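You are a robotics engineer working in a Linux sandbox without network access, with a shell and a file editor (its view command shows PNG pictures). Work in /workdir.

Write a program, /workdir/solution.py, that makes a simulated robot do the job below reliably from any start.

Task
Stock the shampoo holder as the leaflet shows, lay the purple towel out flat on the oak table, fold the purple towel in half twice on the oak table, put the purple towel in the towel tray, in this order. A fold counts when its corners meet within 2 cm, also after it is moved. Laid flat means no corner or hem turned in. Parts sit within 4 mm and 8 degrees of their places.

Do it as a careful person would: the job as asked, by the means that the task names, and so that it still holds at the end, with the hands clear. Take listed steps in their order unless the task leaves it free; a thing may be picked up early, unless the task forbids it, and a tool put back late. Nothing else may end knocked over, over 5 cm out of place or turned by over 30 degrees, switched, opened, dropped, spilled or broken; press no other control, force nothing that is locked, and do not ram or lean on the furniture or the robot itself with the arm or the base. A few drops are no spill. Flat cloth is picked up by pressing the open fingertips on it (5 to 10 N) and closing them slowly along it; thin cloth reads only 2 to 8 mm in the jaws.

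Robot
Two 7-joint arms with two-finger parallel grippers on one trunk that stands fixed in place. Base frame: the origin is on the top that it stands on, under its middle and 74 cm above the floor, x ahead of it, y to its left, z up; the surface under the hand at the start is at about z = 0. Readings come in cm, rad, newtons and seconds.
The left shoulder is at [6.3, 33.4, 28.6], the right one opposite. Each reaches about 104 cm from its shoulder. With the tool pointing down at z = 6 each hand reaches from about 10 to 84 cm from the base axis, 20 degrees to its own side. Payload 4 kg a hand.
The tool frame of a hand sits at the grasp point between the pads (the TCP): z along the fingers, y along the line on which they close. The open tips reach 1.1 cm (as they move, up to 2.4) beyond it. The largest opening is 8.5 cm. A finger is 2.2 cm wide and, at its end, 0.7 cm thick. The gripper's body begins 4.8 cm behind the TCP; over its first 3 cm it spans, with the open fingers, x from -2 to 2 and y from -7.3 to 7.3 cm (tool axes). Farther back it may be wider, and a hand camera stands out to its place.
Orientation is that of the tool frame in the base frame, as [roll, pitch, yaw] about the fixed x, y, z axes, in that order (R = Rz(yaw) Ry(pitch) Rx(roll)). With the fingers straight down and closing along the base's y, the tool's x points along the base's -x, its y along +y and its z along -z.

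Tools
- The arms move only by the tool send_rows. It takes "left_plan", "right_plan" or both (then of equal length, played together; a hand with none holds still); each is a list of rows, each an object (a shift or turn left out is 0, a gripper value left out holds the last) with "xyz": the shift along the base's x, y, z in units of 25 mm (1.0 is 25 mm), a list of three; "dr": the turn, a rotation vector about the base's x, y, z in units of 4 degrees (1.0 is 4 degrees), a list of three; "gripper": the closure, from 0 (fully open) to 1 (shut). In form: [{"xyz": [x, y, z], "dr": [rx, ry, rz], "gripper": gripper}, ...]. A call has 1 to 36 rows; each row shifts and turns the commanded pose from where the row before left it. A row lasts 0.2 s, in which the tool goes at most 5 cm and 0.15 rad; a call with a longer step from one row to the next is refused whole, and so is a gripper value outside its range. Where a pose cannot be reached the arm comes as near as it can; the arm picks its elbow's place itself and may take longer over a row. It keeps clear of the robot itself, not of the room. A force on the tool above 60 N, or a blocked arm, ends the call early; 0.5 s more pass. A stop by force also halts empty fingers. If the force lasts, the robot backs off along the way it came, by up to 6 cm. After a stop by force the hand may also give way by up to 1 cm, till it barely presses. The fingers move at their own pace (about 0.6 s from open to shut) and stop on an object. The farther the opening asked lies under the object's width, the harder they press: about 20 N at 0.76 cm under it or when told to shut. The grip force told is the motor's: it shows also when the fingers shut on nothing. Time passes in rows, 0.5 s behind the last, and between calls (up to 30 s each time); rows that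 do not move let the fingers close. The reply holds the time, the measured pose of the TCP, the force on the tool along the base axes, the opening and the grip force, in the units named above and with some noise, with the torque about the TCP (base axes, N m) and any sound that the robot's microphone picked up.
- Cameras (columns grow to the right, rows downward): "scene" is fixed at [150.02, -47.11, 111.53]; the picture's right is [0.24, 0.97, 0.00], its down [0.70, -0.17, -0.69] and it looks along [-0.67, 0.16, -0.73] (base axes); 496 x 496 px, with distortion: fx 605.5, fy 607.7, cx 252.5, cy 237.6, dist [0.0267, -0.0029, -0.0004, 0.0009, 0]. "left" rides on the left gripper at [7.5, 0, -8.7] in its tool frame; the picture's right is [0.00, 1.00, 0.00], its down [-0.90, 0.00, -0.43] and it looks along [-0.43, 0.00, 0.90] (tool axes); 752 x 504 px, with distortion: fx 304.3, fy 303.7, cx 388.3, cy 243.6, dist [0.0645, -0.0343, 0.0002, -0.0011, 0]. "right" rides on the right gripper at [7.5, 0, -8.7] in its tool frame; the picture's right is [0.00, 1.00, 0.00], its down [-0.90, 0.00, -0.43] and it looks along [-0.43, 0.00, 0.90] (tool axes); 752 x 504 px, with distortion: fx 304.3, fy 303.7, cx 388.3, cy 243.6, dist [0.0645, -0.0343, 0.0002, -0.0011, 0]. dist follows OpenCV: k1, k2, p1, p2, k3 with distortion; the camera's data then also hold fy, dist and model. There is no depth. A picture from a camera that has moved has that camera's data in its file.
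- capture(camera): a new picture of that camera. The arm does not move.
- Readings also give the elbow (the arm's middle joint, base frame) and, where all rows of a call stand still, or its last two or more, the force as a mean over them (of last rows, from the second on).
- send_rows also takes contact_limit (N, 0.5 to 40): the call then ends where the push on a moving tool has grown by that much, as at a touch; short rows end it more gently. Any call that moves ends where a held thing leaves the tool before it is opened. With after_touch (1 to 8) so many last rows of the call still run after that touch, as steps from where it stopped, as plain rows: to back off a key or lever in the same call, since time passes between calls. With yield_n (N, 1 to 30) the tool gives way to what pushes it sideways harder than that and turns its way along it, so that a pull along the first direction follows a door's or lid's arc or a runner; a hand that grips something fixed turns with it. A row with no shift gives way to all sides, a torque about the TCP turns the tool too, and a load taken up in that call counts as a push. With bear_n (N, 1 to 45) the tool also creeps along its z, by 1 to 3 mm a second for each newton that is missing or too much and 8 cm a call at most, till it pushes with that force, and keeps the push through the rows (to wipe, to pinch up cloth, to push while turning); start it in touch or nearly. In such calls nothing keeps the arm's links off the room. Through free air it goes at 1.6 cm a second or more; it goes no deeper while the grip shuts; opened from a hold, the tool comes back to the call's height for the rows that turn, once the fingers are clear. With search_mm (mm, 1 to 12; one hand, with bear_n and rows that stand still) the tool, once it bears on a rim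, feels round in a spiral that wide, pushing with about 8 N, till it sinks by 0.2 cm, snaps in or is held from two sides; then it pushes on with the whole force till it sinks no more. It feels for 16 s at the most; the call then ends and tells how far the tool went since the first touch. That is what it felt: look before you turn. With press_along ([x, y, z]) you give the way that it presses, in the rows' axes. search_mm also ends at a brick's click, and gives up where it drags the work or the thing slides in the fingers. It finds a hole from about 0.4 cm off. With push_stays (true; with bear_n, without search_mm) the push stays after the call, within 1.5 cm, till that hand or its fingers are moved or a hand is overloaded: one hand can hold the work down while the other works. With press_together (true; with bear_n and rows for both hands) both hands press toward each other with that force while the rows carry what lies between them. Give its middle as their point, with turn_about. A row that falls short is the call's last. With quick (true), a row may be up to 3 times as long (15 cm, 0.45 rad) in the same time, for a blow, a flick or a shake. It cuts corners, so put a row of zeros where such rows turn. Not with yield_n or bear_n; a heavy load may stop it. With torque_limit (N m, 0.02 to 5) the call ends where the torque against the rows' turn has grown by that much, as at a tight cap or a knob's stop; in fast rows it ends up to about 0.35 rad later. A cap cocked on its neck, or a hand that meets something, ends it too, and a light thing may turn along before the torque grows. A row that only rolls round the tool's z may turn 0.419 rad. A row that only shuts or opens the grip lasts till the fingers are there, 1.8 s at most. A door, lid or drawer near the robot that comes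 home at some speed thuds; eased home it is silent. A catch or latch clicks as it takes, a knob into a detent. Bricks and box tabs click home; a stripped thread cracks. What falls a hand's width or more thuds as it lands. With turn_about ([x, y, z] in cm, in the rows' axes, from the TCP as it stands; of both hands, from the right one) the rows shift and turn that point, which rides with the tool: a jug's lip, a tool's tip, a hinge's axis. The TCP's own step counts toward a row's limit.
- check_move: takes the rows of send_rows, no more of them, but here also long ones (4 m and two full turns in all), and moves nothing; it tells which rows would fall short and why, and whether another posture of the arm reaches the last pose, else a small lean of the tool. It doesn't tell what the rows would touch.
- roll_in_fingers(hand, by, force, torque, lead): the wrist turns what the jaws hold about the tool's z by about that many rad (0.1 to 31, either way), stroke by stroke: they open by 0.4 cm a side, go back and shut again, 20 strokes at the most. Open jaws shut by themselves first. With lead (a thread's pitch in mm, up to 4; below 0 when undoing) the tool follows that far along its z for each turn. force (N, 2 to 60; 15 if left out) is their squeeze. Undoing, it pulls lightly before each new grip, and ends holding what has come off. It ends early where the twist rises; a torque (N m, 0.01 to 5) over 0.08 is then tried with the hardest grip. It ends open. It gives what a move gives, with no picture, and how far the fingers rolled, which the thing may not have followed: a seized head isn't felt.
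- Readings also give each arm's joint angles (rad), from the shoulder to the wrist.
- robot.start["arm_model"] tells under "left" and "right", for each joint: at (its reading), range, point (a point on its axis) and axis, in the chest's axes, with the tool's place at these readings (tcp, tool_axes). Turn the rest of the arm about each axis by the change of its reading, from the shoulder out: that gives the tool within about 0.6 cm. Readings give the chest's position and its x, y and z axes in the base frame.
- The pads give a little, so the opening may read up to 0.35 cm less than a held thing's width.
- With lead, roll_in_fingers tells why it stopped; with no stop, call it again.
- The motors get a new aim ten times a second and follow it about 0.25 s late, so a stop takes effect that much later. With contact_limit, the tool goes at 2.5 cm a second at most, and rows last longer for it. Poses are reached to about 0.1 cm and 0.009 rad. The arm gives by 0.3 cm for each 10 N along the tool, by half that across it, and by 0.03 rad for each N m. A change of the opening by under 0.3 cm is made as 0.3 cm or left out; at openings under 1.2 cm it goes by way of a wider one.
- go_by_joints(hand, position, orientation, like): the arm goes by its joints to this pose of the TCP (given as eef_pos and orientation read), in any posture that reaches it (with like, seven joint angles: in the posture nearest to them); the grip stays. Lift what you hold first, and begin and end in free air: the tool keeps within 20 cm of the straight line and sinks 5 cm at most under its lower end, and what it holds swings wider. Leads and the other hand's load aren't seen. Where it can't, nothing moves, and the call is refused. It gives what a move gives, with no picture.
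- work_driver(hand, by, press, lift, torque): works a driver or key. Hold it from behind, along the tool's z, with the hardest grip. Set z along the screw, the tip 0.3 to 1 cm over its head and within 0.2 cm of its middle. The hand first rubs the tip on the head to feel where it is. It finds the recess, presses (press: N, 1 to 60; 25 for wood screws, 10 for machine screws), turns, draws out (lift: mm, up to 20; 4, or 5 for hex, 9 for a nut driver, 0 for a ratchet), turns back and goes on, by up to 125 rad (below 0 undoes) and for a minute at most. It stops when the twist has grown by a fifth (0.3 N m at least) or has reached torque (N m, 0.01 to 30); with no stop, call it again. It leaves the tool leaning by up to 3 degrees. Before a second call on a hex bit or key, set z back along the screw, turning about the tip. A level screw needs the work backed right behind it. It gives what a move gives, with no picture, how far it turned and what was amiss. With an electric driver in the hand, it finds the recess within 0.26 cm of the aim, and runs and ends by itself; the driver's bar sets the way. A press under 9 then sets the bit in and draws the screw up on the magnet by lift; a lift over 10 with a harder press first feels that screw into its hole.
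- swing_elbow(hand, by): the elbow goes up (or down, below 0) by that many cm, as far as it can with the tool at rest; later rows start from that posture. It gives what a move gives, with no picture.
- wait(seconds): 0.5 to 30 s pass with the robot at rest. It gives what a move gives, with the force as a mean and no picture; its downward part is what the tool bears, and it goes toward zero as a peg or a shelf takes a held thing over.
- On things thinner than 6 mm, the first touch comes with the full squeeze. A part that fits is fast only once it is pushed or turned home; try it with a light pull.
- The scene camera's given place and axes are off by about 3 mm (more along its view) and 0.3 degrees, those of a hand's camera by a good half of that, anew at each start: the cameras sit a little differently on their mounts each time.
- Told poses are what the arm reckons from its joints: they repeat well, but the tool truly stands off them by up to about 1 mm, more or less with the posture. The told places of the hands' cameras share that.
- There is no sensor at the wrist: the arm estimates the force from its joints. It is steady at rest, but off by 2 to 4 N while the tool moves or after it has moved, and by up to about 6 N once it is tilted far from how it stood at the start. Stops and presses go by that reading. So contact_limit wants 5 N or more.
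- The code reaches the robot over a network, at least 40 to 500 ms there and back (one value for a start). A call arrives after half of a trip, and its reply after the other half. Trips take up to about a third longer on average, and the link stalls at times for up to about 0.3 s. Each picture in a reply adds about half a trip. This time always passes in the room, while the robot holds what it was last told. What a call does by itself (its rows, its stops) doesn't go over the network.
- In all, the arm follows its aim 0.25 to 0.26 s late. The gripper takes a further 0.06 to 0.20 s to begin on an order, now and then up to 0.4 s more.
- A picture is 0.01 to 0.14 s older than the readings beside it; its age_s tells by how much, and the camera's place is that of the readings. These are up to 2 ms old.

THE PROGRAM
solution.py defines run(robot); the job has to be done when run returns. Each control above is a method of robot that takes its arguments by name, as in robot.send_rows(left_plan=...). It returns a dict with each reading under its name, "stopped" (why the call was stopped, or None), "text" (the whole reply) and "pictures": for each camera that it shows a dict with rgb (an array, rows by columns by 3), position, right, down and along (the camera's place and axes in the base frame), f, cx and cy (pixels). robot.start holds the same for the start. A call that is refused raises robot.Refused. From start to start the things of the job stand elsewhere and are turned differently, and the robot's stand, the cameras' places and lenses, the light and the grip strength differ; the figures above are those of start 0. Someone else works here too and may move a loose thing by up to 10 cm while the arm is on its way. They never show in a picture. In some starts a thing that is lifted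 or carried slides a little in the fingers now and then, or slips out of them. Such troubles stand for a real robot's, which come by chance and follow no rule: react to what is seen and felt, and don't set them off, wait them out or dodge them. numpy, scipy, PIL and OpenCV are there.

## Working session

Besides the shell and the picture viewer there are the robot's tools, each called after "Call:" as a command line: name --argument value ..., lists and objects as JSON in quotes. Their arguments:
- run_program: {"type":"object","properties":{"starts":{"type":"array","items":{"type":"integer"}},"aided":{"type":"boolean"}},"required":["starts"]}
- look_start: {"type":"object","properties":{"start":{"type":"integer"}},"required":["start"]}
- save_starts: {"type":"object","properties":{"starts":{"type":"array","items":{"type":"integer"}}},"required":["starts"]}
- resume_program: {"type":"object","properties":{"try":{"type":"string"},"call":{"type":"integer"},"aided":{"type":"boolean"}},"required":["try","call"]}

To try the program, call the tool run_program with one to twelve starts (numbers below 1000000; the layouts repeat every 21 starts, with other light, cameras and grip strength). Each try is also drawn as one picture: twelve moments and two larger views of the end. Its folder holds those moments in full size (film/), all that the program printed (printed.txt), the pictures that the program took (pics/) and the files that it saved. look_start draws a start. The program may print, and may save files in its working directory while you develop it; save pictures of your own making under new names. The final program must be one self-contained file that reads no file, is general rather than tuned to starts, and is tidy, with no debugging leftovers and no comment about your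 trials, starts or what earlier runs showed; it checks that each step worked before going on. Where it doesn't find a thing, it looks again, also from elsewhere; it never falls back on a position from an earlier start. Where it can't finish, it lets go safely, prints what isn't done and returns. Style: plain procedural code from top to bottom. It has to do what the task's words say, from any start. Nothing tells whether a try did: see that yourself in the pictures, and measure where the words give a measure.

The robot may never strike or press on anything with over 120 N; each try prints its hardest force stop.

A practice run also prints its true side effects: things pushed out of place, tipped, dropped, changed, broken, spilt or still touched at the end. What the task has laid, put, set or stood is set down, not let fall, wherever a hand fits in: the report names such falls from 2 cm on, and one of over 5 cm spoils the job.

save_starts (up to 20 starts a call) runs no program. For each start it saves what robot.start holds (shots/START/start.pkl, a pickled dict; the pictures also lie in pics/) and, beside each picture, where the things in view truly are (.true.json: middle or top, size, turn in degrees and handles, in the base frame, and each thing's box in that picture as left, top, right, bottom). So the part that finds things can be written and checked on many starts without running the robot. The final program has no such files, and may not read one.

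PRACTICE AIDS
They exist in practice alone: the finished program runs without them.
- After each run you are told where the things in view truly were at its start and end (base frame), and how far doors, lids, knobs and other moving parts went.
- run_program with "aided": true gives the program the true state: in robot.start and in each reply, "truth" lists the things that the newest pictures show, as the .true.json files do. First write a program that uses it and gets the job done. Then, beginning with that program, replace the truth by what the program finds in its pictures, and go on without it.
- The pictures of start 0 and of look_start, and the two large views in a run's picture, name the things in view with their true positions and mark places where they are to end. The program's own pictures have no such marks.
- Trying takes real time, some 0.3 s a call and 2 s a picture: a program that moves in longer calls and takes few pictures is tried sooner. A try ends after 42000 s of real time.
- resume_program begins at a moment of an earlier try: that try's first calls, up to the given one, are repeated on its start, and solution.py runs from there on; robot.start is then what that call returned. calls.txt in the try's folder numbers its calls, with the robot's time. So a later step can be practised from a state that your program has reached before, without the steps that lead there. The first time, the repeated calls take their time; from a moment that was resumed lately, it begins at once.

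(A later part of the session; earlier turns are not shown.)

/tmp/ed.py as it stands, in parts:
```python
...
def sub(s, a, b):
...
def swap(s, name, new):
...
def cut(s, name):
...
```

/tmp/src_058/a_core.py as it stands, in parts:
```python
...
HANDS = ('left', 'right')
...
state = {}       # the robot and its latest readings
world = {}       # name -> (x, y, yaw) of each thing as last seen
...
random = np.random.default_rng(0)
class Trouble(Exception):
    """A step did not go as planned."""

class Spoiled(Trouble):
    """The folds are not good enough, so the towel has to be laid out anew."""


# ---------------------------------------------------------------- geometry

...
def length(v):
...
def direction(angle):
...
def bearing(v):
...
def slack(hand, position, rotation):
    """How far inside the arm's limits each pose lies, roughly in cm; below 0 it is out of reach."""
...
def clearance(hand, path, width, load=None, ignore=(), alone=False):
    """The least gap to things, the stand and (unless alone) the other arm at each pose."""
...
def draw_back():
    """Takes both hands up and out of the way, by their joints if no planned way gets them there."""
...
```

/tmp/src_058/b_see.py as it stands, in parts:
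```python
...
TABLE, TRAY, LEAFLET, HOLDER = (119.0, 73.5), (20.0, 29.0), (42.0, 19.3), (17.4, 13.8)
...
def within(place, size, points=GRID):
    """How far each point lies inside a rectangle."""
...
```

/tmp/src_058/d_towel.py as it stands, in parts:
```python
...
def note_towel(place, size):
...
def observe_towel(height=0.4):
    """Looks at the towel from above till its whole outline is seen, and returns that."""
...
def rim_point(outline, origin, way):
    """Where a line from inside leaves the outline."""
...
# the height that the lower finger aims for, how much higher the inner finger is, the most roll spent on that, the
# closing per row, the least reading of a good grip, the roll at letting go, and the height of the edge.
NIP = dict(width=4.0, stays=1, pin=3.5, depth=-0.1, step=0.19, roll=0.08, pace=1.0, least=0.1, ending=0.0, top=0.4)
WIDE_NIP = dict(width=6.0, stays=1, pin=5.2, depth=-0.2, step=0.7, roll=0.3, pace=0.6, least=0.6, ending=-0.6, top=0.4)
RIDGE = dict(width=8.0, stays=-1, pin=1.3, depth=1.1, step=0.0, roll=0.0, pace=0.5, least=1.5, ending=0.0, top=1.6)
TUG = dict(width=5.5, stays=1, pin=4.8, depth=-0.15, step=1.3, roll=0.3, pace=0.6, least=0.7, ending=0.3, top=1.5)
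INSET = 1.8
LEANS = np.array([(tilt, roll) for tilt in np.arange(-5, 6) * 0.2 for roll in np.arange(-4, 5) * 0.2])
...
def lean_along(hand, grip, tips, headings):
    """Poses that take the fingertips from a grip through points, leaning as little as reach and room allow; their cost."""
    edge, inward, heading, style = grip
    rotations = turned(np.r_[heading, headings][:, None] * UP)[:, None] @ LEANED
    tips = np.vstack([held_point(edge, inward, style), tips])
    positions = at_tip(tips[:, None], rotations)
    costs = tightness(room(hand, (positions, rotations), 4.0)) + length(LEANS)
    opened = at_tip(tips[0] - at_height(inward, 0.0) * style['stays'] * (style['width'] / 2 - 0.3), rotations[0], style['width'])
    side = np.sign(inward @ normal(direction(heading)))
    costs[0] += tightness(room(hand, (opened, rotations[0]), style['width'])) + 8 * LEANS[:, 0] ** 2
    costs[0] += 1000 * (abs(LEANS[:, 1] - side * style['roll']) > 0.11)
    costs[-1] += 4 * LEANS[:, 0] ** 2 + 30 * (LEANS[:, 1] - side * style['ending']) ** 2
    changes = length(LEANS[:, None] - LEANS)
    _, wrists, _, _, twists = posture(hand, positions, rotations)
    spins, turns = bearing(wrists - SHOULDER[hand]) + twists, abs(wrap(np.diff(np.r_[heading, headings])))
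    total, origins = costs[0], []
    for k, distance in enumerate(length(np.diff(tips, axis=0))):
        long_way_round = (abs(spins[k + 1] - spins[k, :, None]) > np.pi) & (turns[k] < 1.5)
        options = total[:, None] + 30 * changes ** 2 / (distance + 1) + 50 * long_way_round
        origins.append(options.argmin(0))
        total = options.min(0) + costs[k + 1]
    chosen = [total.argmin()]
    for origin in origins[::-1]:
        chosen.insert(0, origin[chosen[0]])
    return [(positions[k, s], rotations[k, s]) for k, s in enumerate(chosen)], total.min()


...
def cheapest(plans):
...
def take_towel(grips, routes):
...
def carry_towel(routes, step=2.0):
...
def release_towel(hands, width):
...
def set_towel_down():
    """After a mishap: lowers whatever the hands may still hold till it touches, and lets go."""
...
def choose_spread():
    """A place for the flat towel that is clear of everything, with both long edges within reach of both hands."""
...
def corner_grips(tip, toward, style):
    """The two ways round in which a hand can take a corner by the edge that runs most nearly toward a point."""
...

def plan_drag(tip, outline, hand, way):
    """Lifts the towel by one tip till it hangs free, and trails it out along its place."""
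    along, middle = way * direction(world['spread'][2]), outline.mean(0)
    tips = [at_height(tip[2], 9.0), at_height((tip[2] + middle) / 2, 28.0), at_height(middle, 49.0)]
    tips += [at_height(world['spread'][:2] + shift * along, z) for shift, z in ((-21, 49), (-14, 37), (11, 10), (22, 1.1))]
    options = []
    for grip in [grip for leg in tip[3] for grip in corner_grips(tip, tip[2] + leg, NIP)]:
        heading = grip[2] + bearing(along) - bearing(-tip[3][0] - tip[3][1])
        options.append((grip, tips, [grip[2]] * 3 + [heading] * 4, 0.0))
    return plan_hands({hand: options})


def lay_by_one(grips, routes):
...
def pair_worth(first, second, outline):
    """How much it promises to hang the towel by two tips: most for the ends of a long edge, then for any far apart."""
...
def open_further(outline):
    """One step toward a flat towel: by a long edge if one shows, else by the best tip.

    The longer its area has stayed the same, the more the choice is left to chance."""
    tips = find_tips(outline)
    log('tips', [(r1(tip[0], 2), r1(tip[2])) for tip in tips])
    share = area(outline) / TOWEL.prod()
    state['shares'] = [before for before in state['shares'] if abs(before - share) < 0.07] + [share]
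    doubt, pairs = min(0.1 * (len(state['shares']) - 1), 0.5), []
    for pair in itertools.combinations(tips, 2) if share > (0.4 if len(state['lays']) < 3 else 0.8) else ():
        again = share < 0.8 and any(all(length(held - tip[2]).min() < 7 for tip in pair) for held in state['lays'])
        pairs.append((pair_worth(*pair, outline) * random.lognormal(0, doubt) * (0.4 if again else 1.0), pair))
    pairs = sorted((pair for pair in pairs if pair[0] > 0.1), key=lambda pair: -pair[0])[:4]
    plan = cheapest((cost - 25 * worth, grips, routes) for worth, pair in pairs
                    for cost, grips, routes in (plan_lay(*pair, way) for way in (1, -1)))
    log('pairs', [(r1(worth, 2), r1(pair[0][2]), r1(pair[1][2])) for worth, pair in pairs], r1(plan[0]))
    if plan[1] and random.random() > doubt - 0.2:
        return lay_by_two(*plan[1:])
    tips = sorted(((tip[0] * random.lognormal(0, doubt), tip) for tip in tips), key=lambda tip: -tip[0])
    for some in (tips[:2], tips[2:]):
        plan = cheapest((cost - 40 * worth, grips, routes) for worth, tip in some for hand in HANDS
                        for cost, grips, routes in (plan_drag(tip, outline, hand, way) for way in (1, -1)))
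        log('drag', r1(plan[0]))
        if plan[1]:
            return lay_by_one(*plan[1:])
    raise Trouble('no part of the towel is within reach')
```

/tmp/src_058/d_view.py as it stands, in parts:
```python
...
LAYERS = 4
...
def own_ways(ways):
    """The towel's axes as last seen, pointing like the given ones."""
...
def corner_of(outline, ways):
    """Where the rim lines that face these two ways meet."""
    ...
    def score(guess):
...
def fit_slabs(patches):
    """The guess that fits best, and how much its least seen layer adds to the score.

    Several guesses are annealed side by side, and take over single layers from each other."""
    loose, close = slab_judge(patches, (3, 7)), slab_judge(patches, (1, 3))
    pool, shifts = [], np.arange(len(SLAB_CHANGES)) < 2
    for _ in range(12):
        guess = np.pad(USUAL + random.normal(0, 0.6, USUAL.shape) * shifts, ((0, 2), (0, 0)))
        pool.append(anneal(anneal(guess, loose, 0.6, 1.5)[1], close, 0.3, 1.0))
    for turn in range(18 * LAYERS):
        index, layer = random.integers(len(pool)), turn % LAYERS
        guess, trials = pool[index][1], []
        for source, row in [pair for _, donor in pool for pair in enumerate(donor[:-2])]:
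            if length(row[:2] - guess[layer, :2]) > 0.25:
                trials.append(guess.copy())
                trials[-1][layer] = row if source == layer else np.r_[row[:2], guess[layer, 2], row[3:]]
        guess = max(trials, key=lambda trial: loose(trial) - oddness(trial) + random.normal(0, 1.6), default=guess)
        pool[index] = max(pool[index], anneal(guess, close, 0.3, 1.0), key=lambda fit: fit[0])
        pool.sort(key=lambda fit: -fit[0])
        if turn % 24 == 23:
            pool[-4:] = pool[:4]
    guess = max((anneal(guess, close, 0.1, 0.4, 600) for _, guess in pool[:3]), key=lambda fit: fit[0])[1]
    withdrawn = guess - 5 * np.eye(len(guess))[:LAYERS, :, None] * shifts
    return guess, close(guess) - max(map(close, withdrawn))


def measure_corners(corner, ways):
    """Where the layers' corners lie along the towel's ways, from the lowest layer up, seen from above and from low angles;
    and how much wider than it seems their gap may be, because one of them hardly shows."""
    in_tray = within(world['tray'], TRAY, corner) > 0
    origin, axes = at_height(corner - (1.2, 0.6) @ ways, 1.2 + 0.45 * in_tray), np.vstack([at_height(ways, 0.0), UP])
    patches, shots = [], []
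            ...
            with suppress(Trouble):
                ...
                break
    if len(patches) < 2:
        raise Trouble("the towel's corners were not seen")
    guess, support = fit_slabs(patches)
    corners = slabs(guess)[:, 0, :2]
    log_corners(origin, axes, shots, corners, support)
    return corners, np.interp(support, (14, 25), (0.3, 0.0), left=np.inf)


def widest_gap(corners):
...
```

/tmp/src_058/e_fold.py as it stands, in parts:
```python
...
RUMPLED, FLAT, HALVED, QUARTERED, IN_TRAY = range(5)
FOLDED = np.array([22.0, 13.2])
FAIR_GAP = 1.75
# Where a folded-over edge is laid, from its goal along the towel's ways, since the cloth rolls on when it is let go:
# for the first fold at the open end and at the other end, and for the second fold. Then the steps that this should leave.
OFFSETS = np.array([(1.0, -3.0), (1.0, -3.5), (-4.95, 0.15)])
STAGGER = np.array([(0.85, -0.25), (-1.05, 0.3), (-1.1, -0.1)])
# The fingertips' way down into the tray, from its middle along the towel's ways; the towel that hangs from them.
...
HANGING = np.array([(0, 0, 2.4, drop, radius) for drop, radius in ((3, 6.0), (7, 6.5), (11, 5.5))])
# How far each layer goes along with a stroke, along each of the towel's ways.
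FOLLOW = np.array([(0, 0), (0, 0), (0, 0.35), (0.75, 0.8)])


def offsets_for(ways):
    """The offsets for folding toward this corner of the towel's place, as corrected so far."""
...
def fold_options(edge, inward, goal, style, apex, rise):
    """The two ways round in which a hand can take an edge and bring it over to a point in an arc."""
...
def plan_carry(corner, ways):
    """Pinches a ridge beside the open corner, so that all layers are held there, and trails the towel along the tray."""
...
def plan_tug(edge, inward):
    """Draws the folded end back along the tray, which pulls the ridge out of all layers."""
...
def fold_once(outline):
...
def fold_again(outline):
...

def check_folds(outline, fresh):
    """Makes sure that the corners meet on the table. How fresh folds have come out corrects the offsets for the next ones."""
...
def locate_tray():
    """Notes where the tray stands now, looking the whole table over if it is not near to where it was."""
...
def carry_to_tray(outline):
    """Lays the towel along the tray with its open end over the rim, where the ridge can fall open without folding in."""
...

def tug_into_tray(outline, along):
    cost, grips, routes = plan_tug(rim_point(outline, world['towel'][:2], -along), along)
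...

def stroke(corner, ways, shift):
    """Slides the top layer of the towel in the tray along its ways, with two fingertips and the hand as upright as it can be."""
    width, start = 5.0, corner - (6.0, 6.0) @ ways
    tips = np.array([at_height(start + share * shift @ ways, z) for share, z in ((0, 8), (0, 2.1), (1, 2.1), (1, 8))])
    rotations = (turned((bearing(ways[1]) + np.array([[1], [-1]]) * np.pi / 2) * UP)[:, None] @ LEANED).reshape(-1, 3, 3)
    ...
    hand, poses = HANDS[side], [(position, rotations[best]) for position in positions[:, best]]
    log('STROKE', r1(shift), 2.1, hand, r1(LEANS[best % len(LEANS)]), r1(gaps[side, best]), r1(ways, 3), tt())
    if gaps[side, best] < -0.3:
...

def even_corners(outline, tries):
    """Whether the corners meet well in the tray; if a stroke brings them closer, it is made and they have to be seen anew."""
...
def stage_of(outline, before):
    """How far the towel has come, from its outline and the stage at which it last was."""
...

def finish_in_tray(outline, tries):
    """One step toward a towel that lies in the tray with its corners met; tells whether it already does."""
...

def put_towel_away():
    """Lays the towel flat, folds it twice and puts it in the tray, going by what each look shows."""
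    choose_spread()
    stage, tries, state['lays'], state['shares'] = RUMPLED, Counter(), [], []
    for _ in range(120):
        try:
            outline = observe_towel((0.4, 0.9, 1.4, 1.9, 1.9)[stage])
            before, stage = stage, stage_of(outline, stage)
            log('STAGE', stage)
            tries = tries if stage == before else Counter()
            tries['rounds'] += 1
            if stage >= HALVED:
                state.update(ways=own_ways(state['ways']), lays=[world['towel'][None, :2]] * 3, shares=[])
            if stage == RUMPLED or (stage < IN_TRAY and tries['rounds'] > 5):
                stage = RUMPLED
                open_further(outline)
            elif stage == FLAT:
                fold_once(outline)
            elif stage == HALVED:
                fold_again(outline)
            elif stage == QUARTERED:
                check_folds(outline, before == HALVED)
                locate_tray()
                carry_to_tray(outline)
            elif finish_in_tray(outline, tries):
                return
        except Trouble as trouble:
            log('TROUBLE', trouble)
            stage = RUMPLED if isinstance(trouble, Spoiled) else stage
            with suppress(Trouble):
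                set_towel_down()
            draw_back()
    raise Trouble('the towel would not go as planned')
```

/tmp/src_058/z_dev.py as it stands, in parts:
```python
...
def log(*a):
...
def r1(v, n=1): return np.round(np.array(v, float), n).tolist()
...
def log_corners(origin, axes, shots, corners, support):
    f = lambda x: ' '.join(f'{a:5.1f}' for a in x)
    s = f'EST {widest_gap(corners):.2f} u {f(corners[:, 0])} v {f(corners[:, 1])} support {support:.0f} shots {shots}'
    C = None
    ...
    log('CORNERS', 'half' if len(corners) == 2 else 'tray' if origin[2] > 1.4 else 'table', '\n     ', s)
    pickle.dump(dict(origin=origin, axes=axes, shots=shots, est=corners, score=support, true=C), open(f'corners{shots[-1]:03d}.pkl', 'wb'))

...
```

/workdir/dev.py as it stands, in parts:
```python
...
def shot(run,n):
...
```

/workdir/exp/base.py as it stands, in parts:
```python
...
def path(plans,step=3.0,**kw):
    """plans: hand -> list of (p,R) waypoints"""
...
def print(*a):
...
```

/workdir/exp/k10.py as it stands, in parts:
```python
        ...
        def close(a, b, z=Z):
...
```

```bash
cd /workdir && cat sh.py; sed -n 262,272p runs/058_start182/log.txt | cut -c1-300;  sed -n 395,404p runs/058_start182/log.txt | cut -c1-300
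```

```text
# sh.py cols w run:shot ...
import sys,pickle,glob,cv2
from mont import mont
ims=[]
for a in sys.argv[3:]:
    r,ns=a.split(':')
    for n in ns.split(','):
        d=pickle.load(open(glob.glob(f'/workdir/runs/{r}/shot{int(n):03d}.pkl')[0],'rb')); m=cv2.imdecode(d['png'],1)[...,::-1].copy()
        cv2.putText(m,f"{r[-3:]}:{n} {d['name']} t{d['reading']['clock']:.0f}",(5,25),0,0.9,(0,255,255),2); ims.append(m)
mont(ims,'/workdir/v/m.png',int(sys.argv[1]),int(sys.argv[2]) or None)
[713]    shot 68 right call 338
[713]    left behind 0.0 1.0 0.49 T [[43.0, 10.4, 7.1], [56.3, -2.4, 0.3], [26.2, -33.1, 0.8], [13.2, -19.1, 7.2]] open 0.76 top 8.7
[717]    laid [0.63, 0.49] T [[54.4, -0.8, 1.1], [56.5, -2.8, 0.3], [26.2, -33.1, 0.8], [24.2, -30.0, 1.4]] open 0.49 top 3.7 gaps 01:2.9 32:3.7 03:42.0 12:42.9 02:42.9 13:42.2
[729]    elbow [4.1, -10.2, 1.9] [1.9, -4.4, 0.4] 1.7
[732]    shot 69 right call 347
[732] towel [36.76, -13.06, 0.79] [43.79, 13.46] area 0.503 1 T [[56.0, -2.2, 2.2], [56.1, -2.0, 0.3], [26.2, -33.2, 0.7], [26.3, -32.6, 2.0]] open 0.5 top 2.2 gaps 01:0.2 32:0.6 03:42.5 12:43.2 02:43.0 13:42.7
[732] sizes [[43.7, 43.35], [12.92, 13.36]] 0.964 tray -32.21
[732] STAGE 2
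[732] plan F2 10.1
[739]    contorted right
[751]    shot 70 left call 354
[1188]    left behind 0.0 1.0 0.45 T [[38.9, 15.4, 0.4], [51.4, 1.0, 6.8], [20.0, -27.7, 7.2], [6.9, -13.7, 1.4]] open 0.8 top 8.2
[1192]    laid [0.38, 0.45] T [[38.5, 15.7, 0.4], [41.1, 13.4, 1.0], [10.0, -15.4, 1.4], [6.8, -13.7, 1.4]] open 0.51 top 4.0 gaps 01:3.5 32:3.6 03:43.2 12:42.4 02:42.2 13:43.7
[1201]    shot 99 right call 545
[1207]    elbow [5.1, 8.2, 1.2] [3.0, 4.2, 0.3] 1.3
[1216]    shot 100 left call 551
[1216] towel [27.55, -3.8, 0.72] [44.52, 13.61] area 0.504 2 T [[39.1, 15.2, 0.4], [39.8, 15.1, 2.2], [7.3, -12.9, 2.1], [6.8, -13.7, 1.4]] open 0.51 top 2.2 gaps 01:0.7 32:0.9 03:43.3 12:42.9 02:42.4 13:43.8
[1216] sizes [[43.84, 43.93], [13.18, 13.17]] 0.942 tray -20.26
[1216] STAGE 2
[1216] plan F2 11.4
[1226]    shot 101 left call 556
```

```bash
cd /workdir && cat > t_f2.py <<'EOF'
from dev import *
import dev,re
dev.log=lambda *a:None
f=lambda x:' '.join(f'{a:5.1f}' for a in np.ravel(x))
for n,C in ((69,[[56.0, -2.2], [56.1, -2.0], [26.2, -33.2], [26.3, -32.6]]),(100,[[39.1, 15.2], [39.8, 15.1], [7.3, -12.9], [6.8, -13.7]])):
    v=shot('058_start182',n); ways=state['ways']; P=np.array(C)@ways.T
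    for flip in (1,-1):
        W=ways*[[flip],[1]]; P=np.array(C)@W.T
        corner=np.array([P[:,0].min(),P[:,1].max()])@W; goal=P.max(0)@W
        side=W[1]
        edge, onto = np.array([corner, goal + offsets_for(W)[2] @ W]) - 5.6 * side
        print(n,flip,'edge',f(edge),'carry',plan_carry(goal,W)[0])
        for hand in HANDS:
            for grip,tips,hs,_ in fold_options(edge, W[0], onto, WIDE_NIP, 15.0, 2.1):
                poses,c=lean_along(hand,grip,tips,hs)
                print('   ',hand,f(grip[2]),f(c),'tilts',f([np.arcsin(R[2,0]) for p,R in poses]),'slack',f([slack(hand,p,R) for p,R in poses]),'clr',f([clearance(hand,(p,R),4.0,ignore=['towel'],alone=True) for p,R in poses]))
print(world)
EOF
python3 t_f2.py
```

```text
69 1 edge  22.3 -29.2 carry 4.317368615100557
    left   2.4   5.8 tilts   0.4   0.2  -0.0  -0.0  -0.0  -0.0  -0.0  -0.0  -0.0 slack  10.7  13.7  10.0  10.4  11.0  12.0  13.2  13.7  10.5 clr   1.9   7.7  10.6  12.6  14.9  17.0  18.8  13.9   5.5
    left  -0.8   6.6 tilts  -0.0  -0.0  -0.0  -0.2  -0.2  -0.4  -0.8  -0.4  -0.2 slack   6.1   5.6   4.3   5.2   3.3   5.7   3.1   3.5  12.5 clr   5.0   6.1   7.7   9.0  11.6  13.3  14.0  13.6   5.5
    right   2.4  67.7 tilts  -0.4  -0.2  -0.0  -0.0  -0.0  -0.0  -0.0  -0.0  -0.0 slack  -1.4   2.4   5.6  11.3  16.4  19.2  18.7  13.2   5.3 clr  -0.9   5.9  12.2  12.4  12.3  12.1  11.9  11.5   7.0
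    right  -0.8  51.3 tilts   0.6   0.5   0.5   0.4   0.4   0.3  -0.3  -0.2  -0.0 slack  -0.1   3.1   3.2   3.4   6.0   3.8   4.2  16.5   5.3 clr   0.2   2.5   5.4   6.6  10.1  10.8  12.9  12.1   7.0
69 -1 edge  52.9   1.2 carry 7.945789751927213
    left  -0.8  10.6 tilts  -0.2  -0.4  -0.8  -0.4  -0.2  -0.2  -0.0  -0.0  -0.0 slack   5.7   2.7   4.3   6.0   3.3   5.0   4.2   5.4   5.9 clr   6.6  12.2  13.0  13.4  11.6   9.0   7.8   6.1   5.1
    left  -3.9   6.5 tilts  -0.0  -0.0  -0.0  -0.0  -0.0  -0.0  -0.0  -0.0   0.2 slack  14.3  14.7  13.6  12.3  11.0  10.2   9.6   9.3  11.1 clr   6.6  13.4  18.4  17.0  14.9  12.7  10.6   7.4   1.8
    right  -0.8  20.5 tilts  -0.0  -0.0  -0.0  -0.0  -0.0  -0.0  -0.0   0.2   0.2 slack  11.6  16.1  17.8  18.7  16.4  11.6   6.2   3.1   4.3 clr   6.6  11.6  11.9  12.1  12.3  12.4  12.4   7.7   6.4
    right  -3.9  13.7 tilts  -0.0  -0.0  -0.0  -0.0  -0.0  -0.0  -0.0  -0.2  -0.4 slack  11.6  16.1  17.8  18.7  16.4  11.6   6.2   3.1   2.7 clr   6.6  11.6  11.9  12.1  12.3  12.4  12.4   6.8   1.0
100 1 edge  10.4 -17.7 carry 4.650439847060903
    left   2.3   6.7 tilts  -0.6  -0.2  -0.0  -0.0  -0.0  -0.0  -0.0  -0.0  -0.0 slack   5.1  18.4  16.9  19.1  19.8  18.7  15.9  14.4  21.7 clr   4.2   6.6   7.0  10.0  13.3  16.5  14.9  12.3   5.5
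    left  -0.8  14.2 tilts   0.6   0.2  -0.0  -0.2  -0.4  -0.6  -0.6  -0.4  -0.2 slack   4.5   6.3   7.6   9.3   8.9   2.1   0.3   8.3  16.9 clr   4.8   3.2   3.3   3.9   5.8   9.4  14.0  10.8   5.5
    right   2.3  35.2 tilts   0.5   0.5   0.4   0.3   0.3   0.3  -0.3  -0.2  -0.0 slack   1.5   1.0   1.1   1.2   0.6   3.4   4.1  16.5   5.4 clr   0.5   2.3   2.1   1.2   0.7  -0.5  12.2  12.1   7.0
    right  -0.8  33.8 tilts  -0.5  -0.2  -0.0  -0.0  -0.0  -0.0  -0.0  -0.0  -0.0 slack   1.5   1.8   5.0  10.8  16.0  19.1  18.5  13.4   5.4 clr  -0.8   2.3   7.2   9.6  13.0  13.0  12.9  12.3   7.0
100 -1 edge  42.9  11.6 carry 6.8425158810142905
    left  -0.8  12.2 tilts  -0.4  -0.4  -0.2  -0.2  -0.0  -0.0   0.2   0.4   0.5 slack   1.7   4.0   3.5   4.6   3.5   5.6   5.1   4.8   2.6 clr   4.6   9.3  14.4  11.6   9.3   6.0   5.2   4.9   0.9
    left  -4.0   6.2 tilts  -0.0  -0.0  -0.0  -0.0  -0.0  -0.0  -0.0  -0.2  -0.5 slack   9.6  10.6  15.0  18.2  19.8  19.5  17.7  15.2   2.6 clr   6.6  11.7  14.3  16.5  13.3  10.0   7.0   3.3   0.9
    right  -0.8  21.0 tilts  -0.0  -0.0  -0.0  -0.0  -0.0  -0.0  -0.0  -0.0  -0.0 slack  11.7  16.0  17.7  18.6  16.1  11.2   5.6   5.5   1.3 clr   6.6  11.7  12.9  13.0  13.0   9.6   7.2   5.8   3.8
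    right  -4.0  19.9 tilts  -0.0  -0.0  -0.0  -0.0  -0.0  -0.0  -0.2  -0.6  -1.0 slack  11.7  16.0  17.7  18.6  16.1  11.2   4.3   3.2   1.4 clr   6.6  11.7  12.9  13.0  13.0  13.0  12.8  11.1   1.0
{'table': array([ 29.8802956 , -22.08547307,   2.35503887]), 'tray': array([16.32878248, 16.69070226,  2.35790306]), 'leaflet': array([ 34.53656065, -57.14018838,  -0.98577409]), 'holder': array([ 49.32029091, -36.60563011,  -2.27049417]), 'towel': array([31.96622086, -8.93183136,  0.73310367]), 'spread': array([32.08083908, -8.23332427,  0.76780028])}
```

```bash
cd /workdir && cat carry2.py; python3 carry2.py 056 057 058 | cut -c1-250 | head -70
```

```text
import re,sys,glob,numpy as np,pickle
T=lambda l:np.array(eval(re.search(r'T (\[\[.*?\]\])',l)[1])); f=lambda x:''.join(f'{a:5.1f}' for a in np.ravel(x)); R=[]
for d in sorted(sum((glob.glob(f'runs/{a}_*') for a in sys.argv[1:]),[])):
    L=open(d+'/log.txt').read().split('\n')
    for i,l in enumerate(L):
        if 'plan carry' not in l: continue
        W=np.array(eval(l[l.index('[['):])); seg=L[i+1:i+70]
        end=next((k for k,x in enumerate(seg) if 'CORNERS' in x or 'TROUBLE' in x),None)
        if end is None or 'TROUBLE' in seg[end]: continue
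        seg=seg[:end]; tw=[x for x in seg if '] towel [' in x]; la=[x for x in seg if 'laid' in x]; sh=[x.split()[4] for x in seg if 'shut' in x]
        if len(tw)<2: continue
        C=T([x for x in L[:i] if ' T [[' in x][-1]); o=np.argsort(C[:,2])
        t=[x for x in L[:i] if '] towel [' in x][-1]; pl=eval(re.search(r'towel (\[.*?\])',t)[1]); A=np.array([[np.cos(pl[2]),np.sin(pl[2])],[-np.sin(pl[2]),np.cos(pl[2])]]); A*=np.sign(A@(C.mean(0)[:2]-pl[:2]))[:,None]
        rel=lambda C,A:(C[o,:2]-C[o[1:3],:2].mean(0))@A.T
        a,b,c=rel(C,A),rel(T(tw[0]),W),rel(T(tw[-1]),W); h=rel(T(la[0]),W)
        R.append((d,a,b,c,float(sh[0]),h,T(la[0])[o,2],T(tw[0])[o,2]))
        print(d[5:].replace('start',''),l.split()[0].ljust(6),sh[0].ljust(4),'u',f(a[:,0]),'|',f((b-a)[:,0]),'|',f((c-b)[:,0]),'  v',f(a[:,1]),'|',f((b-a)[:,1]),'|',f((c-b)[:,1]),' z',f(T(tw[0])[o,2]))
pickle.dump(R,open('/tmp/carry.pkl','wb'))
for k,n in ((lambda r:r[2]-r[1],'carry'),(lambda r:r[3]-r[2],'tug'),(lambda r:r[3]-r[1],'both')):
    X=np.array([k(r) for r in R]); print(n,'u',f(X[:,:,0].mean(0)),'sd',f(X[:,:,0].std(0)),'v',f(X[:,:,1].mean(0)),'sd',f(X[:,:,1].std(0)))
056_157 [615]  1.85 u  -1.1 -0.1  0.1 -1.3 |  -2.1 -0.0  0.0  1.0 |   2.6  0.1 -0.2 -2.3   v  -0.0  0.1 -0.1 -0.8 |   0.7 -0.0  0.0  0.9 |  -0.7  0.2 -0.2 -0.3  z   0.3 -2.9 -2.3 -0.4
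056_158 [661]  1.61 u  -0.8 -0.0  0.0 -1.0 |  -0.3  0.0 -0.0  0.9 |   0.8  0.2 -0.2 -1.8   v   0.6  0.1 -0.1 -0.6 |  -0.7 -0.3  0.3  0.7 |   0.4  0.1 -0.1 -0.0  z  -1.6 -2.1 -1.2  0.2
056_159 [597]  1.78 u  -0.8  0.3 -0.3 -1.2 |  -1.8 -0.2  0.2  1.3 |   0.8  0.1 -0.1 -1.8   v   0.4 -0.1  0.1  0.7 |   0.3 -0.2  0.2  0.1 |   0.4  0.2 -0.2 -0.3  z   0.3 -1.9 -1.2 -0.2
056_165 [619]  1.75 u  -0.5  0.1 -0.1 -1.3 |  -0.7 -0.3  0.3  0.8 |   1.2  0.2 -0.2 -1.9   v  -0.7  0.0 -0.0 -0.4 |   0.5 -0.1  0.1  0.6 |   0.0  0.1 -0.1  0.1  z  -2.4 -2.8 -1.9  0.0
056_165 [1140] 1.61 u  -0.7 -0.0  0.0 -1.3 |  -4.6 -0.2  0.2  1.5 |   5.0  0.3 -0.3 -1.9   v  -0.4  0.1 -0.1 -0.1 |   0.2 -0.0  0.0 -0.4 |   0.6  0.1 -0.1  0.3  z   0.3 -0.9 -0.5  0.6
056_167 [619]  2.04 u  -1.0  0.2 -0.2 -1.5 |  -2.9 -0.4  0.4  1.8 |   3.6  0.4 -0.4 -2.2   v  -0.2 -0.4  0.4  0.3 |   0.8  0.1 -0.1  0.1 |  -0.3  0.0 -0.0  0.2  z   0.3 -1.5 -1.1  0.1
056_167 [1378] 2.08 u  -0.8 -0.0  0.0 -1.1 |  -2.8 -0.5  0.5  1.0 |   3.4  0.6 -0.6 -2.2   v   0.1 -0.1  0.1 -0.8 |   0.9  0.1 -0.1 -0.0 |  -0.7  0.1 -0.1  0.4  z   0.3 -2.3 -1.3  0.6
056_176 [1018] 1.75 u  -1.2  0.0 -0.0 -1.2 |  -4.6 -0.3  0.3  1.5 |   5.5 -0.2  0.2 -1.8   v   0.8  0.9 -0.9  0.5 |  -0.1  0.2 -0.2  0.5 |  -0.5 -0.1  0.2 -0.1  z   0.4 -2.3 -2.7 -0.7
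057_147 [1224] 1.85 u  -0.1  0.0 -0.0 -1.1 |  -4.7 -0.2  0.2  1.4 |   4.6  0.2 -0.2 -1.9   v  -0.9 -0.3  0.3 -0.0 |   0.3 -0.1  0.1  0.0 |   0.5  0.1 -0.1  0.0  z   0.3 -1.2 -0.8  0.4
057_149 [558]  1.79 u  -0.4 -0.2  0.2 -1.2 |  -0.8  0.1 -0.1  0.8 |   1.5  0.4 -0.3 -0.9   v  -0.6  0.1 -0.1 -0.5 |   1.0 -0.0  0.0  0.5 |  -0.3  0.0 -0.1 -0.2  z  -0.6 -0.6 -0.1  1.1
057_150 [518]  1.68 u  -0.5  0.1 -0.1 -1.1 |  -3.4 -0.1  0.1  1.2 |   2.3  0.2 -0.2 -1.4   v  -0.4 -0.2  0.2 -0.2 |   1.4 -0.1  0.1  0.7 |  -0.0  0.1 -0.1 -0.1  z   0.3 -1.7 -1.0 -0.1
057_152 [472]  1.96 u  -0.7 -0.3  0.3 -0.1 |  -3.1 -0.1  0.1  0.6 |   4.3  0.5 -0.5 -0.9   v  -0.4 -0.2  0.2  0.7 |   0.8 -0.0  0.0  0.4 |  -0.1  0.1 -0.1  0.1  z   1.1 -1.2 -0.9 -0.2
057_153 [1177] 1.71 u  -1.3  0.1 -0.1 -0.7 |  -2.6 -0.4  0.4  1.1 |   3.2  0.4 -0.4 -1.5   v  -0.1 -0.1  0.1 -1.5 |   0.6 -0.1  0.1  0.4 |  -0.1  0.1 -0.1  0.1  z   0.5 -1.7 -0.6  0.3
057_162 [623]  1.89 u  -1.0  0.1 -0.1 -1.3 |  -0.7 -0.2  0.2  1.4 |   1.0  0.3 -0.3 -2.1   v   0.2  0.0 -0.0 -0.2 |  -0.7 -0.2  0.2 -0.1 |   0.9  0.1 -0.0  0.4  z  -0.2 -1.6 -0.9  0.6
057_164 [870]  1.95 u  -0.4  0.1 -0.1 -1.4 |  -3.6 -0.3  0.3  1.4 |   2.6  0.4 -0.4 -1.8   v  -0.7 -0.3  0.3  0.5 |   1.2 -0.2  0.2  0.4 |  -0.4  0.0  0.0  0.1  z   0.3 -2.4 -1.7 -0.3
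058_149 [765]  1.52 u  -0.5 -0.1  0.1 -0.8 |  -0.4  0.0 -0.0  1.1 |   0.1  0.1 -0.2 -1.1   v   0.3 -0.2  0.2 -0.3 |   0.4 -0.1  0.1  0.2 |   0.1 -0.1  0.0  0.0  z  -1.6 -2.0 -1.2 -0.1
058_153 [1351] 1.59 u  -1.0 -0.2  0.2 -1.0 |  -1.3 -0.4  0.4  0.9 |   0.0  0.0 -0.0 -0.7   v   0.4 -0.1  0.1 -0.2 |   0.6  0.3 -0.3  0.3 |  -0.8 -0.2  0.1 -0.2  z   0.3  0.3  0.3  1.6
058_166 [537]  1.76 u  -1.5 -0.1  0.1 -0.7 |  -1.8 -0.2  0.2  1.6 |   2.7  0.4 -0.4 -2.1   v   0.3  0.2 -0.2 -1.1 |   0.8 -0.3  0.3  1.0 |  -0.6  0.2 -0.2 -0.3  z  -0.7 -3.4 -2.6 -1.3
058_166 [1201] 1.81 u  -0.6 -0.2  0.2 -1.5 |  -3.7 -0.7  0.7  0.5 |   3.8  0.9 -0.9 -2.1   v   0.3  0.1 -0.1 -0.1 |  -0.0 -0.0  0.0  2.3 |  -0.2  0.0 -0.0  0.1  z   0.8 -3.2 -2.3  0.9
058_172 [537]  1.87 u  -0.6 -0.4  0.4 -1.2 |  -2.0  0.0 -0.0  1.1 |   2.8  0.3 -0.3 -1.5   v   0.3 -0.1  0.1  0.2 |   0.5 -0.1  0.1  0.6 |  -0.4  0.1 -0.1 -0.1  z   0.3 -2.1 -1.7  0.3
058_172 [1095] 1.85 u  -0.6  0.1 -0.1 -1.5 |  -3.0 -0.2  0.2  1.0 |   3.0  0.2 -0.2 -2.0   v  -0.2  0.1 -0.1 -0.2 |   0.9 -0.2  0.2  0.6 |  -0.3  0.1 -0.1  0.1  z   0.4 -2.1 -1.4  0.5
058_176 [706]  1.75 u  -1.3 -0.2  0.2 -1.0 |  -0.7  0.2 -0.2  1.4 |   0.3  0.0  0.0 -2.4   v   0.4 -0.1  0.1  0.4 |   0.4 -0.5  0.5 -0.6 |  -0.4 -0.1  0.2  1.3  z   0.1  0.1  1.8  4.2
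058_176 [1158] 2.21 u  -0.7  0.1 -0.1 -1.1 |  -1.0 -0.5  0.5  1.6 |   1.7  0.5 -0.5 -2.0   v   0.9 -0.4  0.4  0.9 |   0.3 -0.1  0.1  0.0 |   0.3  0.3 -0.3  0.2  z   0.3 -0.3  0.2  1.4
058_178 [1141] 1.72 u  -1.1 -0.0  0.0 -1.4 |  -0.9 -0.0  0.0  1.3 |   2.0  0.2 -0.2 -1.7   v   0.7  0.0 -0.0 -0.2 |  -0.5 -0.2  0.2 -0.0 |   0.4  0.0  0.0  0.2  z   0.3 -1.4 -0.6  0.5
058_179 [1106] 1.54 u  -0.4 -0.0  0.0 -1.3 |  -2.8 -0.6  0.6  1.8 |   2.7  0.8 -0.7 -2.8   v   1.4  0.1 -0.1  0.6 |   0.5 -0.1  0.1  1.1 |  -0.4  0.0 -0.0  0.4  z   0.3 -1.7 -0.8  0.5
058_180 [1246] 1.84 u  -0.9 -0.1  0.1 -1.0 |  -0.4  0.5 -0.5  1.0 |   0.8  0.0 -0.0 -1.3   v   0.1 -0.0  0.0 -0.6 |   0.2 -0.5  0.5  0.7 |   0.0  0.1 -0.1 -0.1  z  -1.8 -2.0 -0.8  0.2
058_181 [429]  2.18 u  -0.9  0.0 -0.0 -0.7 |  -1.9 -0.1  0.1  1.2 |   2.5  0.4 -0.3 -1.2   v   0.4 -0.3  0.3  0.5 |   1.1  0.1 -0.1 -0.1 |  -0.0  0.1 -0.0 -0.0  z   0.3 -2.4 -1.9 -1.0
058_184 [554]  1.99 u  -1.1 -0.3  0.3 -0.7 |  -0.9 -0.2  0.2  1.7 |   0.4  0.1 -0.1 -0.9   v   0.4 -0.2  0.2  0.1 |   0.4 -0.1  0.1  0.5 |  -0.0 -0.0  0.0 -0.0  z   0.3 -1.1 -1.7 -0.6
058_184 [1127] 1.68 u  -1.1  0.2 -0.2 -1.0 |  -1.7 -1.2  1.2  2.1 |   2.9  1.2 -1.2 -2.4   v   0.5 -0.1  0.1 -0.7 |  -0.2 -0.0  0.0  0.1 |   0.4  0.0 -0.0  0.3  z   0.3  0.3  1.8  2.9
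058_188 [637]  1.6  u  -0.8 -0.0  0.0 -1.0 |  -1.2 -0.8  0.8  2.4 |   1.5  0.8 -0.8 -3.1   v  -0.0  0.2 -0.2 -0.5 |  -0.2 -0.1  0.1 -0.0 |   1.1  0.2 -0.2  0.2  z   0.3  0.3  0.9  2.5
058_188 [1146] 1.63 u   0.3  0.3 -0.3 -1.2 |  -6.9 -2.1  2.1  2.8 |   7.1  2.3 -2.3 -3.3   v   0.6 -0.5  0.5  0.8 |   1.0  0.1 -0.1  0.3 |  -0.1 -0.1  0.1  0.4  z   1.7  0.3  0.4  1.1
carry u  -2.2 -0.3  0.3  1.3 sd   1.5  0.5  0.5  0.5 v   0.4 -0.1  0.1  0.4 sd   0.5  0.2  0.2  0.5
tug u   2.5  0.4 -0.4 -1.8 sd   1.7  0.5  0.5  0.6 v  -0.0  0.1 -0.1  0.1 sd   0.5  0.1  0.1  0.3
both u   0.2  0.1 -0.1 -0.5 sd   0.7  0.2  0.2  0.5 v   0.4 -0.0  0.0  0.5 sd   0.4  0.2  0.2  0.5
```

```bash
cd /workdir && cat > /tmp/e59.py <<'EOF'
import sys; sys.path.insert(0,'/tmp')
from ed import *
p='/workdir/src/d_towel.py'; s=open(p).read()
s=sub(s,'''# closing per row, the least reading of a good grip, the roll at letting go, and the height of the edge.
NIP = dict(width=4.0, stays=1, pin=3.5, depth=-0.1, step=0.19, roll=0.08, pace=1.0, least=0.1, ending=0.0, top=0.4)
WIDE_NIP = dict(width=6.0, stays=1, pin=5.2, depth=-0.2, step=0.7, roll=0.3, pace=0.6, least=0.6, ending=-0.6, top=0.4)
RIDGE = dict(width=8.0, stays=-1, pin=1.3, depth=1.1, step=0.0, roll=0.0, pace=0.5, least=1.5, ending=0.0, top=1.6)
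TUG = dict(width=5.5, stays=1, pin=4.8, depth=-0.15, step=1.3, roll=0.3, pace=0.6, least=0.7, ending=0.3, top=1.5)
''','''# closing per row, the least reading of a good grip, the roll at letting go, the height of the edge, and the cost of a tilt.
NIP = dict(width=4.0, stays=1, pin=3.5, depth=-0.1, step=0.19, roll=0.08, pace=1.0, least=0.1, ending=0.0, top=0.4, tilt=8)
WIDE_NIP = dict(width=6.0, stays=1, pin=5.2, depth=-0.2, step=0.7, roll=0.3, pace=0.6, least=0.6, ending=-0.6, top=0.4, tilt=50)
RIDGE = dict(width=8.0, stays=-1, pin=1.3, depth=1.1, step=0.0, roll=0.0, pace=0.5, least=1.5, ending=0.0, top=1.6, tilt=30)
TUG = dict(width=5.5, stays=1, pin=4.8, depth=-0.15, step=1.3, roll=0.3, pace=0.6, least=0.7, ending=0.3, top=1.5, tilt=15)
PEEL = dict(width=5.0, stays=1, pin=4.5, depth=1.6, step=0.0, roll=0.0, pace=1.0, least=0.1, ending=0.0, top=1.6, tilt=8)
''')
s=sub(s,"+ 8 * LEANS[:, 0] ** 2\n","+ style['tilt'] * LEANS[:, 0] ** 2\n")
s=sub(s,"def plan_drag(tip, outline, hand, way):","def plan_drag(tip, outline, hand, way, style=NIP):")
s=sub(s,"corner_grips(tip, tip[2] + leg, NIP)]","corner_grips(tip, tip[2] + leg, style)]")
s=sub(s,'''        again = share < 0.8 and any(all(length(held - tip[2]).min() < 7 for tip in pair) for held in state['lays'])
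        pairs.append((pair_worth(*pair, outline) * random.lognormal(0, doubt) * (0.4 if again else 1.0), pair))
''','''        repeats = sum(all(length(held - tip[2]).min() < 7 for tip in pair) for held in state['lays'][-2:]) - (share > 0.8)
        pairs.append((pair_worth(*pair, outline) * random.lognormal(0, doubt) * 0.4 ** max(repeats, 0), pair))
''')
open(p,'w').write(s)

p='/workdir/src/a_core.py'; s=open(p).read()
s=sub(s,'''class Spoiled(Trouble):
    """The folds are not good enough, so the towel has to be laid out anew."""


''','')
open(p,'w').write(s)

p='/workdir/src/d_view.py'; s=open(p).read()
s=sub(s,"and how much its least seen layer adds to the score.","and how much each of its layers adds to the score.")
s=sub(s,"close(guess) - max(map(close, withdrawn))","close(guess) - np.array([close(trial) for trial in withdrawn])")
s=sub(s,'''    and how much wider than it seems their gap may be, because one of them hardly shows."""''','''    and how much wider than it seems their gap may be. A corner that does not show is taken to lie well behind the others."""''')
s=sub(s,'''    log_corners(origin, axes, shots, corners, support)
    return corners, np.interp(support, (14, 25), (0.3, 0.0), left=np.inf)''','''    log_corners(origin, axes, shots, corners, support)
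    corners[support < 14, 0] = np.minimum(corners[support < 14, 0], corners[:, 0].max() - 2.0)
    return corners, np.interp(support.min(), (14, 25), (0.3, 0.0))''')
s=sub(s,'''    if len(patches) < 2:
        raise Trouble("the towel's corners were not seen")
    guess, support = fit_slabs(patches)
''','''    guess, support = fit_slabs(patches) if len(patches) > 1 else (None, np.zeros(LAYERS))
    if support.max() < 14:
        raise Trouble("the towel's corners were not seen")
''')
open(p,'w').write(s)

p='/workdir/src/z_dev.py'; s=open(p).read()
s=sub(s,"support {support:.0f} shots {shots}'","support {support.min():.0f} shots {shots} all {r1(support, 0)}'")
s=sub(s,"score=support,","score=support.min(),")
open(p,'w').write(s)

p='/workdir/src/e_fold.py'; s=open(p).read()
s=sub(s,"FAIR_GAP = 1.75\n","GOOD_GAP, FAIR_GAP = 1.5, 1.75\n")
s=sub(s,"[(1.0, -3.0), (1.0, -3.5), (-4.95, 0.15)]","[(0.9, -2.75), (0.9, -3.55), (-4.95, 0.35)]")
s=sub(s,"[(0.85, -0.25), (-1.05, 0.3), (-1.1, -0.1)]","[(0.7, 0.0), (-1.1, 0.3), (-1.15, 0.05)]")
s=sub(s,'''# How far each layer goes along with a stroke, along each of the towel's ways.
FOLLOW = np.array([(0, 0), (0, 0), (0, 0.35), (0.75, 0.8)])
''','''# For a deep and a light stroke: the height of the fingertips, and how far each layer goes along with them, along each way.
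STROKE_HEIGHTS = (1.5, 2.1)
FOLLOW = np.array([[(0, 0), (0.35, 0.35), (0.5, 0.5), (0.7, 0.7)], [(0, 0), (0.1, 0.1), (0.15, 0.35), (0.75, 0.75)]])
''')
s=swap(s,'check_folds','''
def folds_meet(outline, fresh):
    """Whether the corners meet on the table. How fresh folds have come out corrects the offsets for the next ones."""
    corners, doubt = measure_corners(corner_of(outline, state['ways']), state['ways'])
    if fresh:
        lowest, second, third, top = corners
        steps = [second - lowest, (top - third) * (1, -1), (top[0] - second[0], corners[2:, 1].max() - corners[:2, 1].max())]
        offsets = offsets_for(state['ways'])
        offsets[:] = np.clip(offsets - 0.5 * np.clip(steps - STAGGER, -1.6, 1.6), OFFSETS - 1.5, OFFSETS + 1.5)
        log('offsets', r1(offsets - OFFSETS, 2))
    return widest_gap(corners) + doubt <= FAIR_GAP


def unfold(outline):
    """Takes the top layer alone by its corner and trails the towel out, to begin anew."""
    tip = (1.0, 0, corner_of(outline, state['ways']), -state['ways'])
    log('UNFOLD')
    lay_by_one(*cheapest(plan_drag(tip, outline, hand, way, PEEL) for hand in HANDS for way in (1, -1))[1:])
''')
s=swap(s,'tug_into_tray','''
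def along_tray():
    """The tray's long axis, pointing toward the towel's open end."""
    along = direction(world['tray'][2] + np.pi / 2)
    return along * np.sign(along @ state['ways'][0])


def overhangs(outline):
    return ((outline - world['tray'][:2]) @ along_tray()).max() > TRAY[1] / 2 - 0.8


def tug_into_tray(outline):
    along = along_tray()
    cost, grips, routes = plan_tug(rim_point(outline, world['towel'][:2], -along), along)
    log('plan tug', r1(cost))
    take_towel(grips, routes)
    carry_towel({hand: poses[1:] for hand, poses in routes.items()}, 0.8)
    release_towel(list(grips), 6.0)
    note_towel(np.r_[world['tray'][:2], bearing(along)], FOLDED)
''')
s=sub(s,"def stroke(corner, ways, shift):","def stroke(corner, ways, shift, height):")
s=sub(s,"Slides the top layer of the towel","Slides the upper layers of the towel")
s=sub(s,"((0, 8), (0, 2.1), (1, 2.1), (1, 8))","((0, 8), (0, height), (1, height), (1, 8))")
s=sub(s,"log('STROKE', r1(shift), 2.1,","log('STROKE', r1(shift), height,")
s=swap(s,'even_corners','''
def settle_in_tray(outline):
    """Strokes the layers till their corners meet well; tells whether the towel then lies in the tray as it should."""
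    shifts = np.stack(np.meshgrid(*[np.arange(-8, 9) * 0.35] * 4), -1).reshape(-1, 2, 2)
    locate_tray()
    for spare in range(5, -1, -1):
        if stage_of(outline, IN_TRAY) != IN_TRAY or within(world['tray'], TRAY, outline).min() < -0.6:
            return False
        ways = own_ways(state['ways'])
        corner = corner_of(outline, ways)
        corners, doubt = measure_corners(corner, ways)
        gap, gaps = widest_gap(corners) + doubt, widest_gap(corners + (shifts[:, :, None] * FOLLOW).sum(1)) + doubt
        best = np.argmin(np.maximum(gaps, 1.1) + 0.08 * length(shifts).sum(1))
        if gap <= GOOD_GAP or not spare or gaps[best] > min(gap - 0.15, 2.2):
            return gap <= FAIR_GAP
        for shift, height in zip(shifts[best], STROKE_HEIGHTS):
            if shift.any():
                stroke(corner, ways, shift, height)
        outline = observe_towel(1.9)
''')
s,_=cut(s,'finish_in_tray')
s=swap(s,'put_towel_away','''
def put_towel_away():
    """Lays the towel flat, folds it twice and puts it in the tray, going by what each look shows."""
    choose_spread()
    stage, rounds, state['lays'], state['shares'] = RUMPLED, 0, [], []
    for _ in range(160):
        try:
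            outline = observe_towel((0.4, 0.9, 1.4, 1.9, 1.9)[stage])
            before, stage = stage, stage_of(outline, stage)
            log('STAGE', stage)
            rounds = rounds + 1 if stage == before else 1
            if stage >= HALVED:
                state.update(ways=own_ways(state['ways']), lays=[world['towel'][None, :2]] * 3, shares=[])
            if stage == RUMPLED or rounds > 6:
                stage = RUMPLED
                open_further(outline)
            elif stage == FLAT:
                fold_once(outline)
            elif stage == HALVED:
                fold_again(outline)
            elif stage == QUARTERED and folds_meet(outline, before == HALVED):
                locate_tray()
                carry_to_tray(outline)
            elif stage == IN_TRAY and overhangs(outline) and rounds < 4:
                tug_into_tray(outline)
            elif stage == IN_TRAY and settle_in_tray(outline):
                return
            else:
                stage = RUMPLED
                unfold(outline)
        except Trouble as trouble:
            log('TROUBLE', trouble)
            with suppress(Trouble):
                set_towel_down()
            draw_back()
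    raise Trouble('the towel would not go as planned')
''')
open(p,'w').write(s)
EOF
python3 /tmp/e59.py && grep -n "Counter\|Spoiled" src/*.py; cat mock.py | head -120
```

```text
src/a_core.py:7:from collections import Counter
# offline smoke test of the towel pipeline with a kinematic mock robot
import sys,glob,pickle,os,time,traceback
os.makedirs('/tmp/mock',exist_ok=True)
src=''.join(open('/workdir/src/'+f).read() for f in sorted(os.listdir('/workdir/src')) if f.endswith('.py'))
W=pickle.load(open('/workdir/worlds.pkl','rb'))
S=pickle.load(open(sorted(glob.glob('/workdir/runs/054_start13/shot*.pkl'))[0],'rb'))
os.chdir('/tmp/mock'); os.system('rm -f *'); exec(src.replace('range(120)','range(18)'))
def log(*a): builtins.print(f"[{R.r['clock']:.0f}]",*a)
class Mock:
    class Refused(Exception): pass
    def __init__(s,reading): s.r={k:v for k,v in reading.items() if k not in('pictures','truth')}; s.r['stopped']=None; s.r['text']=''; s.towel=None; s.thick=0.5
    def reply(s):
        for h in HANDS:
            P=np.array(s.r[h+'_eef_pos']); Rm=Rotation.from_euler('xyz',s.r[h+'_orientation']).as_matrix(); s.r[h+'_elbow']=posture(h,P,Rm)[0].tolist(); s.r[h+'_joint angles']=[0]*7
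        return dict(s.r)
    def send_rows(s,**k):
        for h in HANDS:
            for row in k.get(h+'_plan',[]):
                assert length(np.array(row.get('xyz',[0,0,0])))<=2.0001 and length(np.array(row.get('dr',[0,0,0])))*np.radians(4)<=0.1501,row
                s.r[h+'_eef_pos']=(np.array(s.r[h+'_eef_pos'])+2.5*np.array(row.get('xyz',[0,0,0]))).tolist()
                s.r[h+'_orientation']=(Rotation.from_rotvec(np.array(row.get('dr',[0,0,0]))*4,degrees=True)*Rotation.from_euler('xyz',s.r[h+'_orientation'])).as_euler('xyz').tolist()
                if 'gripper' in row: s.r[h+'_width']=max(8.5*(1-row['gripper']),1.8)
        s.r['clock']+=0.7+0.2*max(len(k.get(h+'_plan',[])) for h in HANDS)
        return s.reply()
    def check_move(s,**k): return {}
    def swing_elbow(s,**k): return s.reply()
    def go_by_joints(s,hand,position,orientation,like): s.r[hand+'_eef_pos']=position; s.r[hand+'_orientation']=orientation; return s.reply()
    def capture(s,camera):
        pic={k:S[k] for k in ('f','fy','cx','cy','dist')}
        P,Rm=pose(camera if camera in HANDS else 'left'); A=LENS@Rm.T; A=unit(A)
        pic.update(position=P+Rm@CAMERA,right=A[0],down=A[1],along=A[2]); v=dict(pic,axes=A)
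        u,w=np.meshgrid(np.arange(752),np.arange(504)); xy=cv2.undistortPoints(np.stack([u,w],-1).reshape(-1,1,2).astype(float),np.array([[pic['f'],0,pic['cx']],[0,pic['fy'],pic['cy']],[0,0,1]]),np.array(pic['dist'],float)).reshape(504,752,2)
        rays=np.concatenate([xy,np.ones((504,752,1))],-1)@A; hit=lambda z: pic['position']+rays*((z-pic['position'][2])/np.minimum(rays[...,2:],-1e-3))
        im=np.zeros((504,752,3),np.uint8); im[:]=(190,150,100)
        im[within(world['tray'],TRAY,hit(2.2))>0]=(200,200,200)
        if not any(opening(h)<2 and pose(h)[0][2]>4 for h in HANDS): im[within(s.towel[0],s.towel[1],hit(s.thick))>0]=(110,70,150)
        pic['rgb']=im; s.r['clock']+=0.3
        return {'pictures':{camera:pic},'text':''}
for k in map(int,sys.argv[1:]):
    state.clear(); world.clear(); world.update(W[k]['world']); blocks.clear(); blocks.update(W[k]['blocks']); R=Mock(W[k]['reading']); state.update(robot=R,reading=R.reply(),setbacks=0)
    stocked.update(PARTS); note('holder',world['holder']); R.towel=(world['towel'].copy(),(20,15))
    def wrapf(name,after):
        f=globals().setdefault('_o'+name,globals()[name])
        def g(*a): r=f(*a); after(); return r
        globals()[name]=g
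    def st(place,size,t): R.towel=(np.array(place),size); R.thick=t
    wrapf('lay_by_one',lambda: st(world['spread'],(40,17),0.4)); wrapf('lay_by_two',lambda: st(world['spread'],TOWEL,0.4))
    wrapf('fold_once',lambda: st(world['spread']+np.r_[6.5*state['ways'][1],0],(43.5,13),0.9))
    wrapf('fold_again',lambda: length(world['towel'][:2]-R.towel[0][:2])>5 and st(world['towel'],FOLDED,1.4)); wrapf('carry_to_tray',lambda: st(world['towel'],FOLDED,1.9)); wrapf('tug_into_tray',lambda: st(world['towel'],FOLDED,1.9))
    gaps=[1.9,1.0,2.2,1.2,1,1,1,1]; _f=globals().setdefault('_ofit',fit_slabs)
    def fit_slabs(p,n=4):
        g=np.zeros((n+2,9)); 
        if os.environ.get('FIT'): _f(p)
        g[3,0]=-gaps.pop(0)/1.2; return g,50
    t0=time.time()
    try: put_towel_away(); draw_back(); log('OK',k,time.time()-t0)
    except Exception: log(traceback.format_exc())
```

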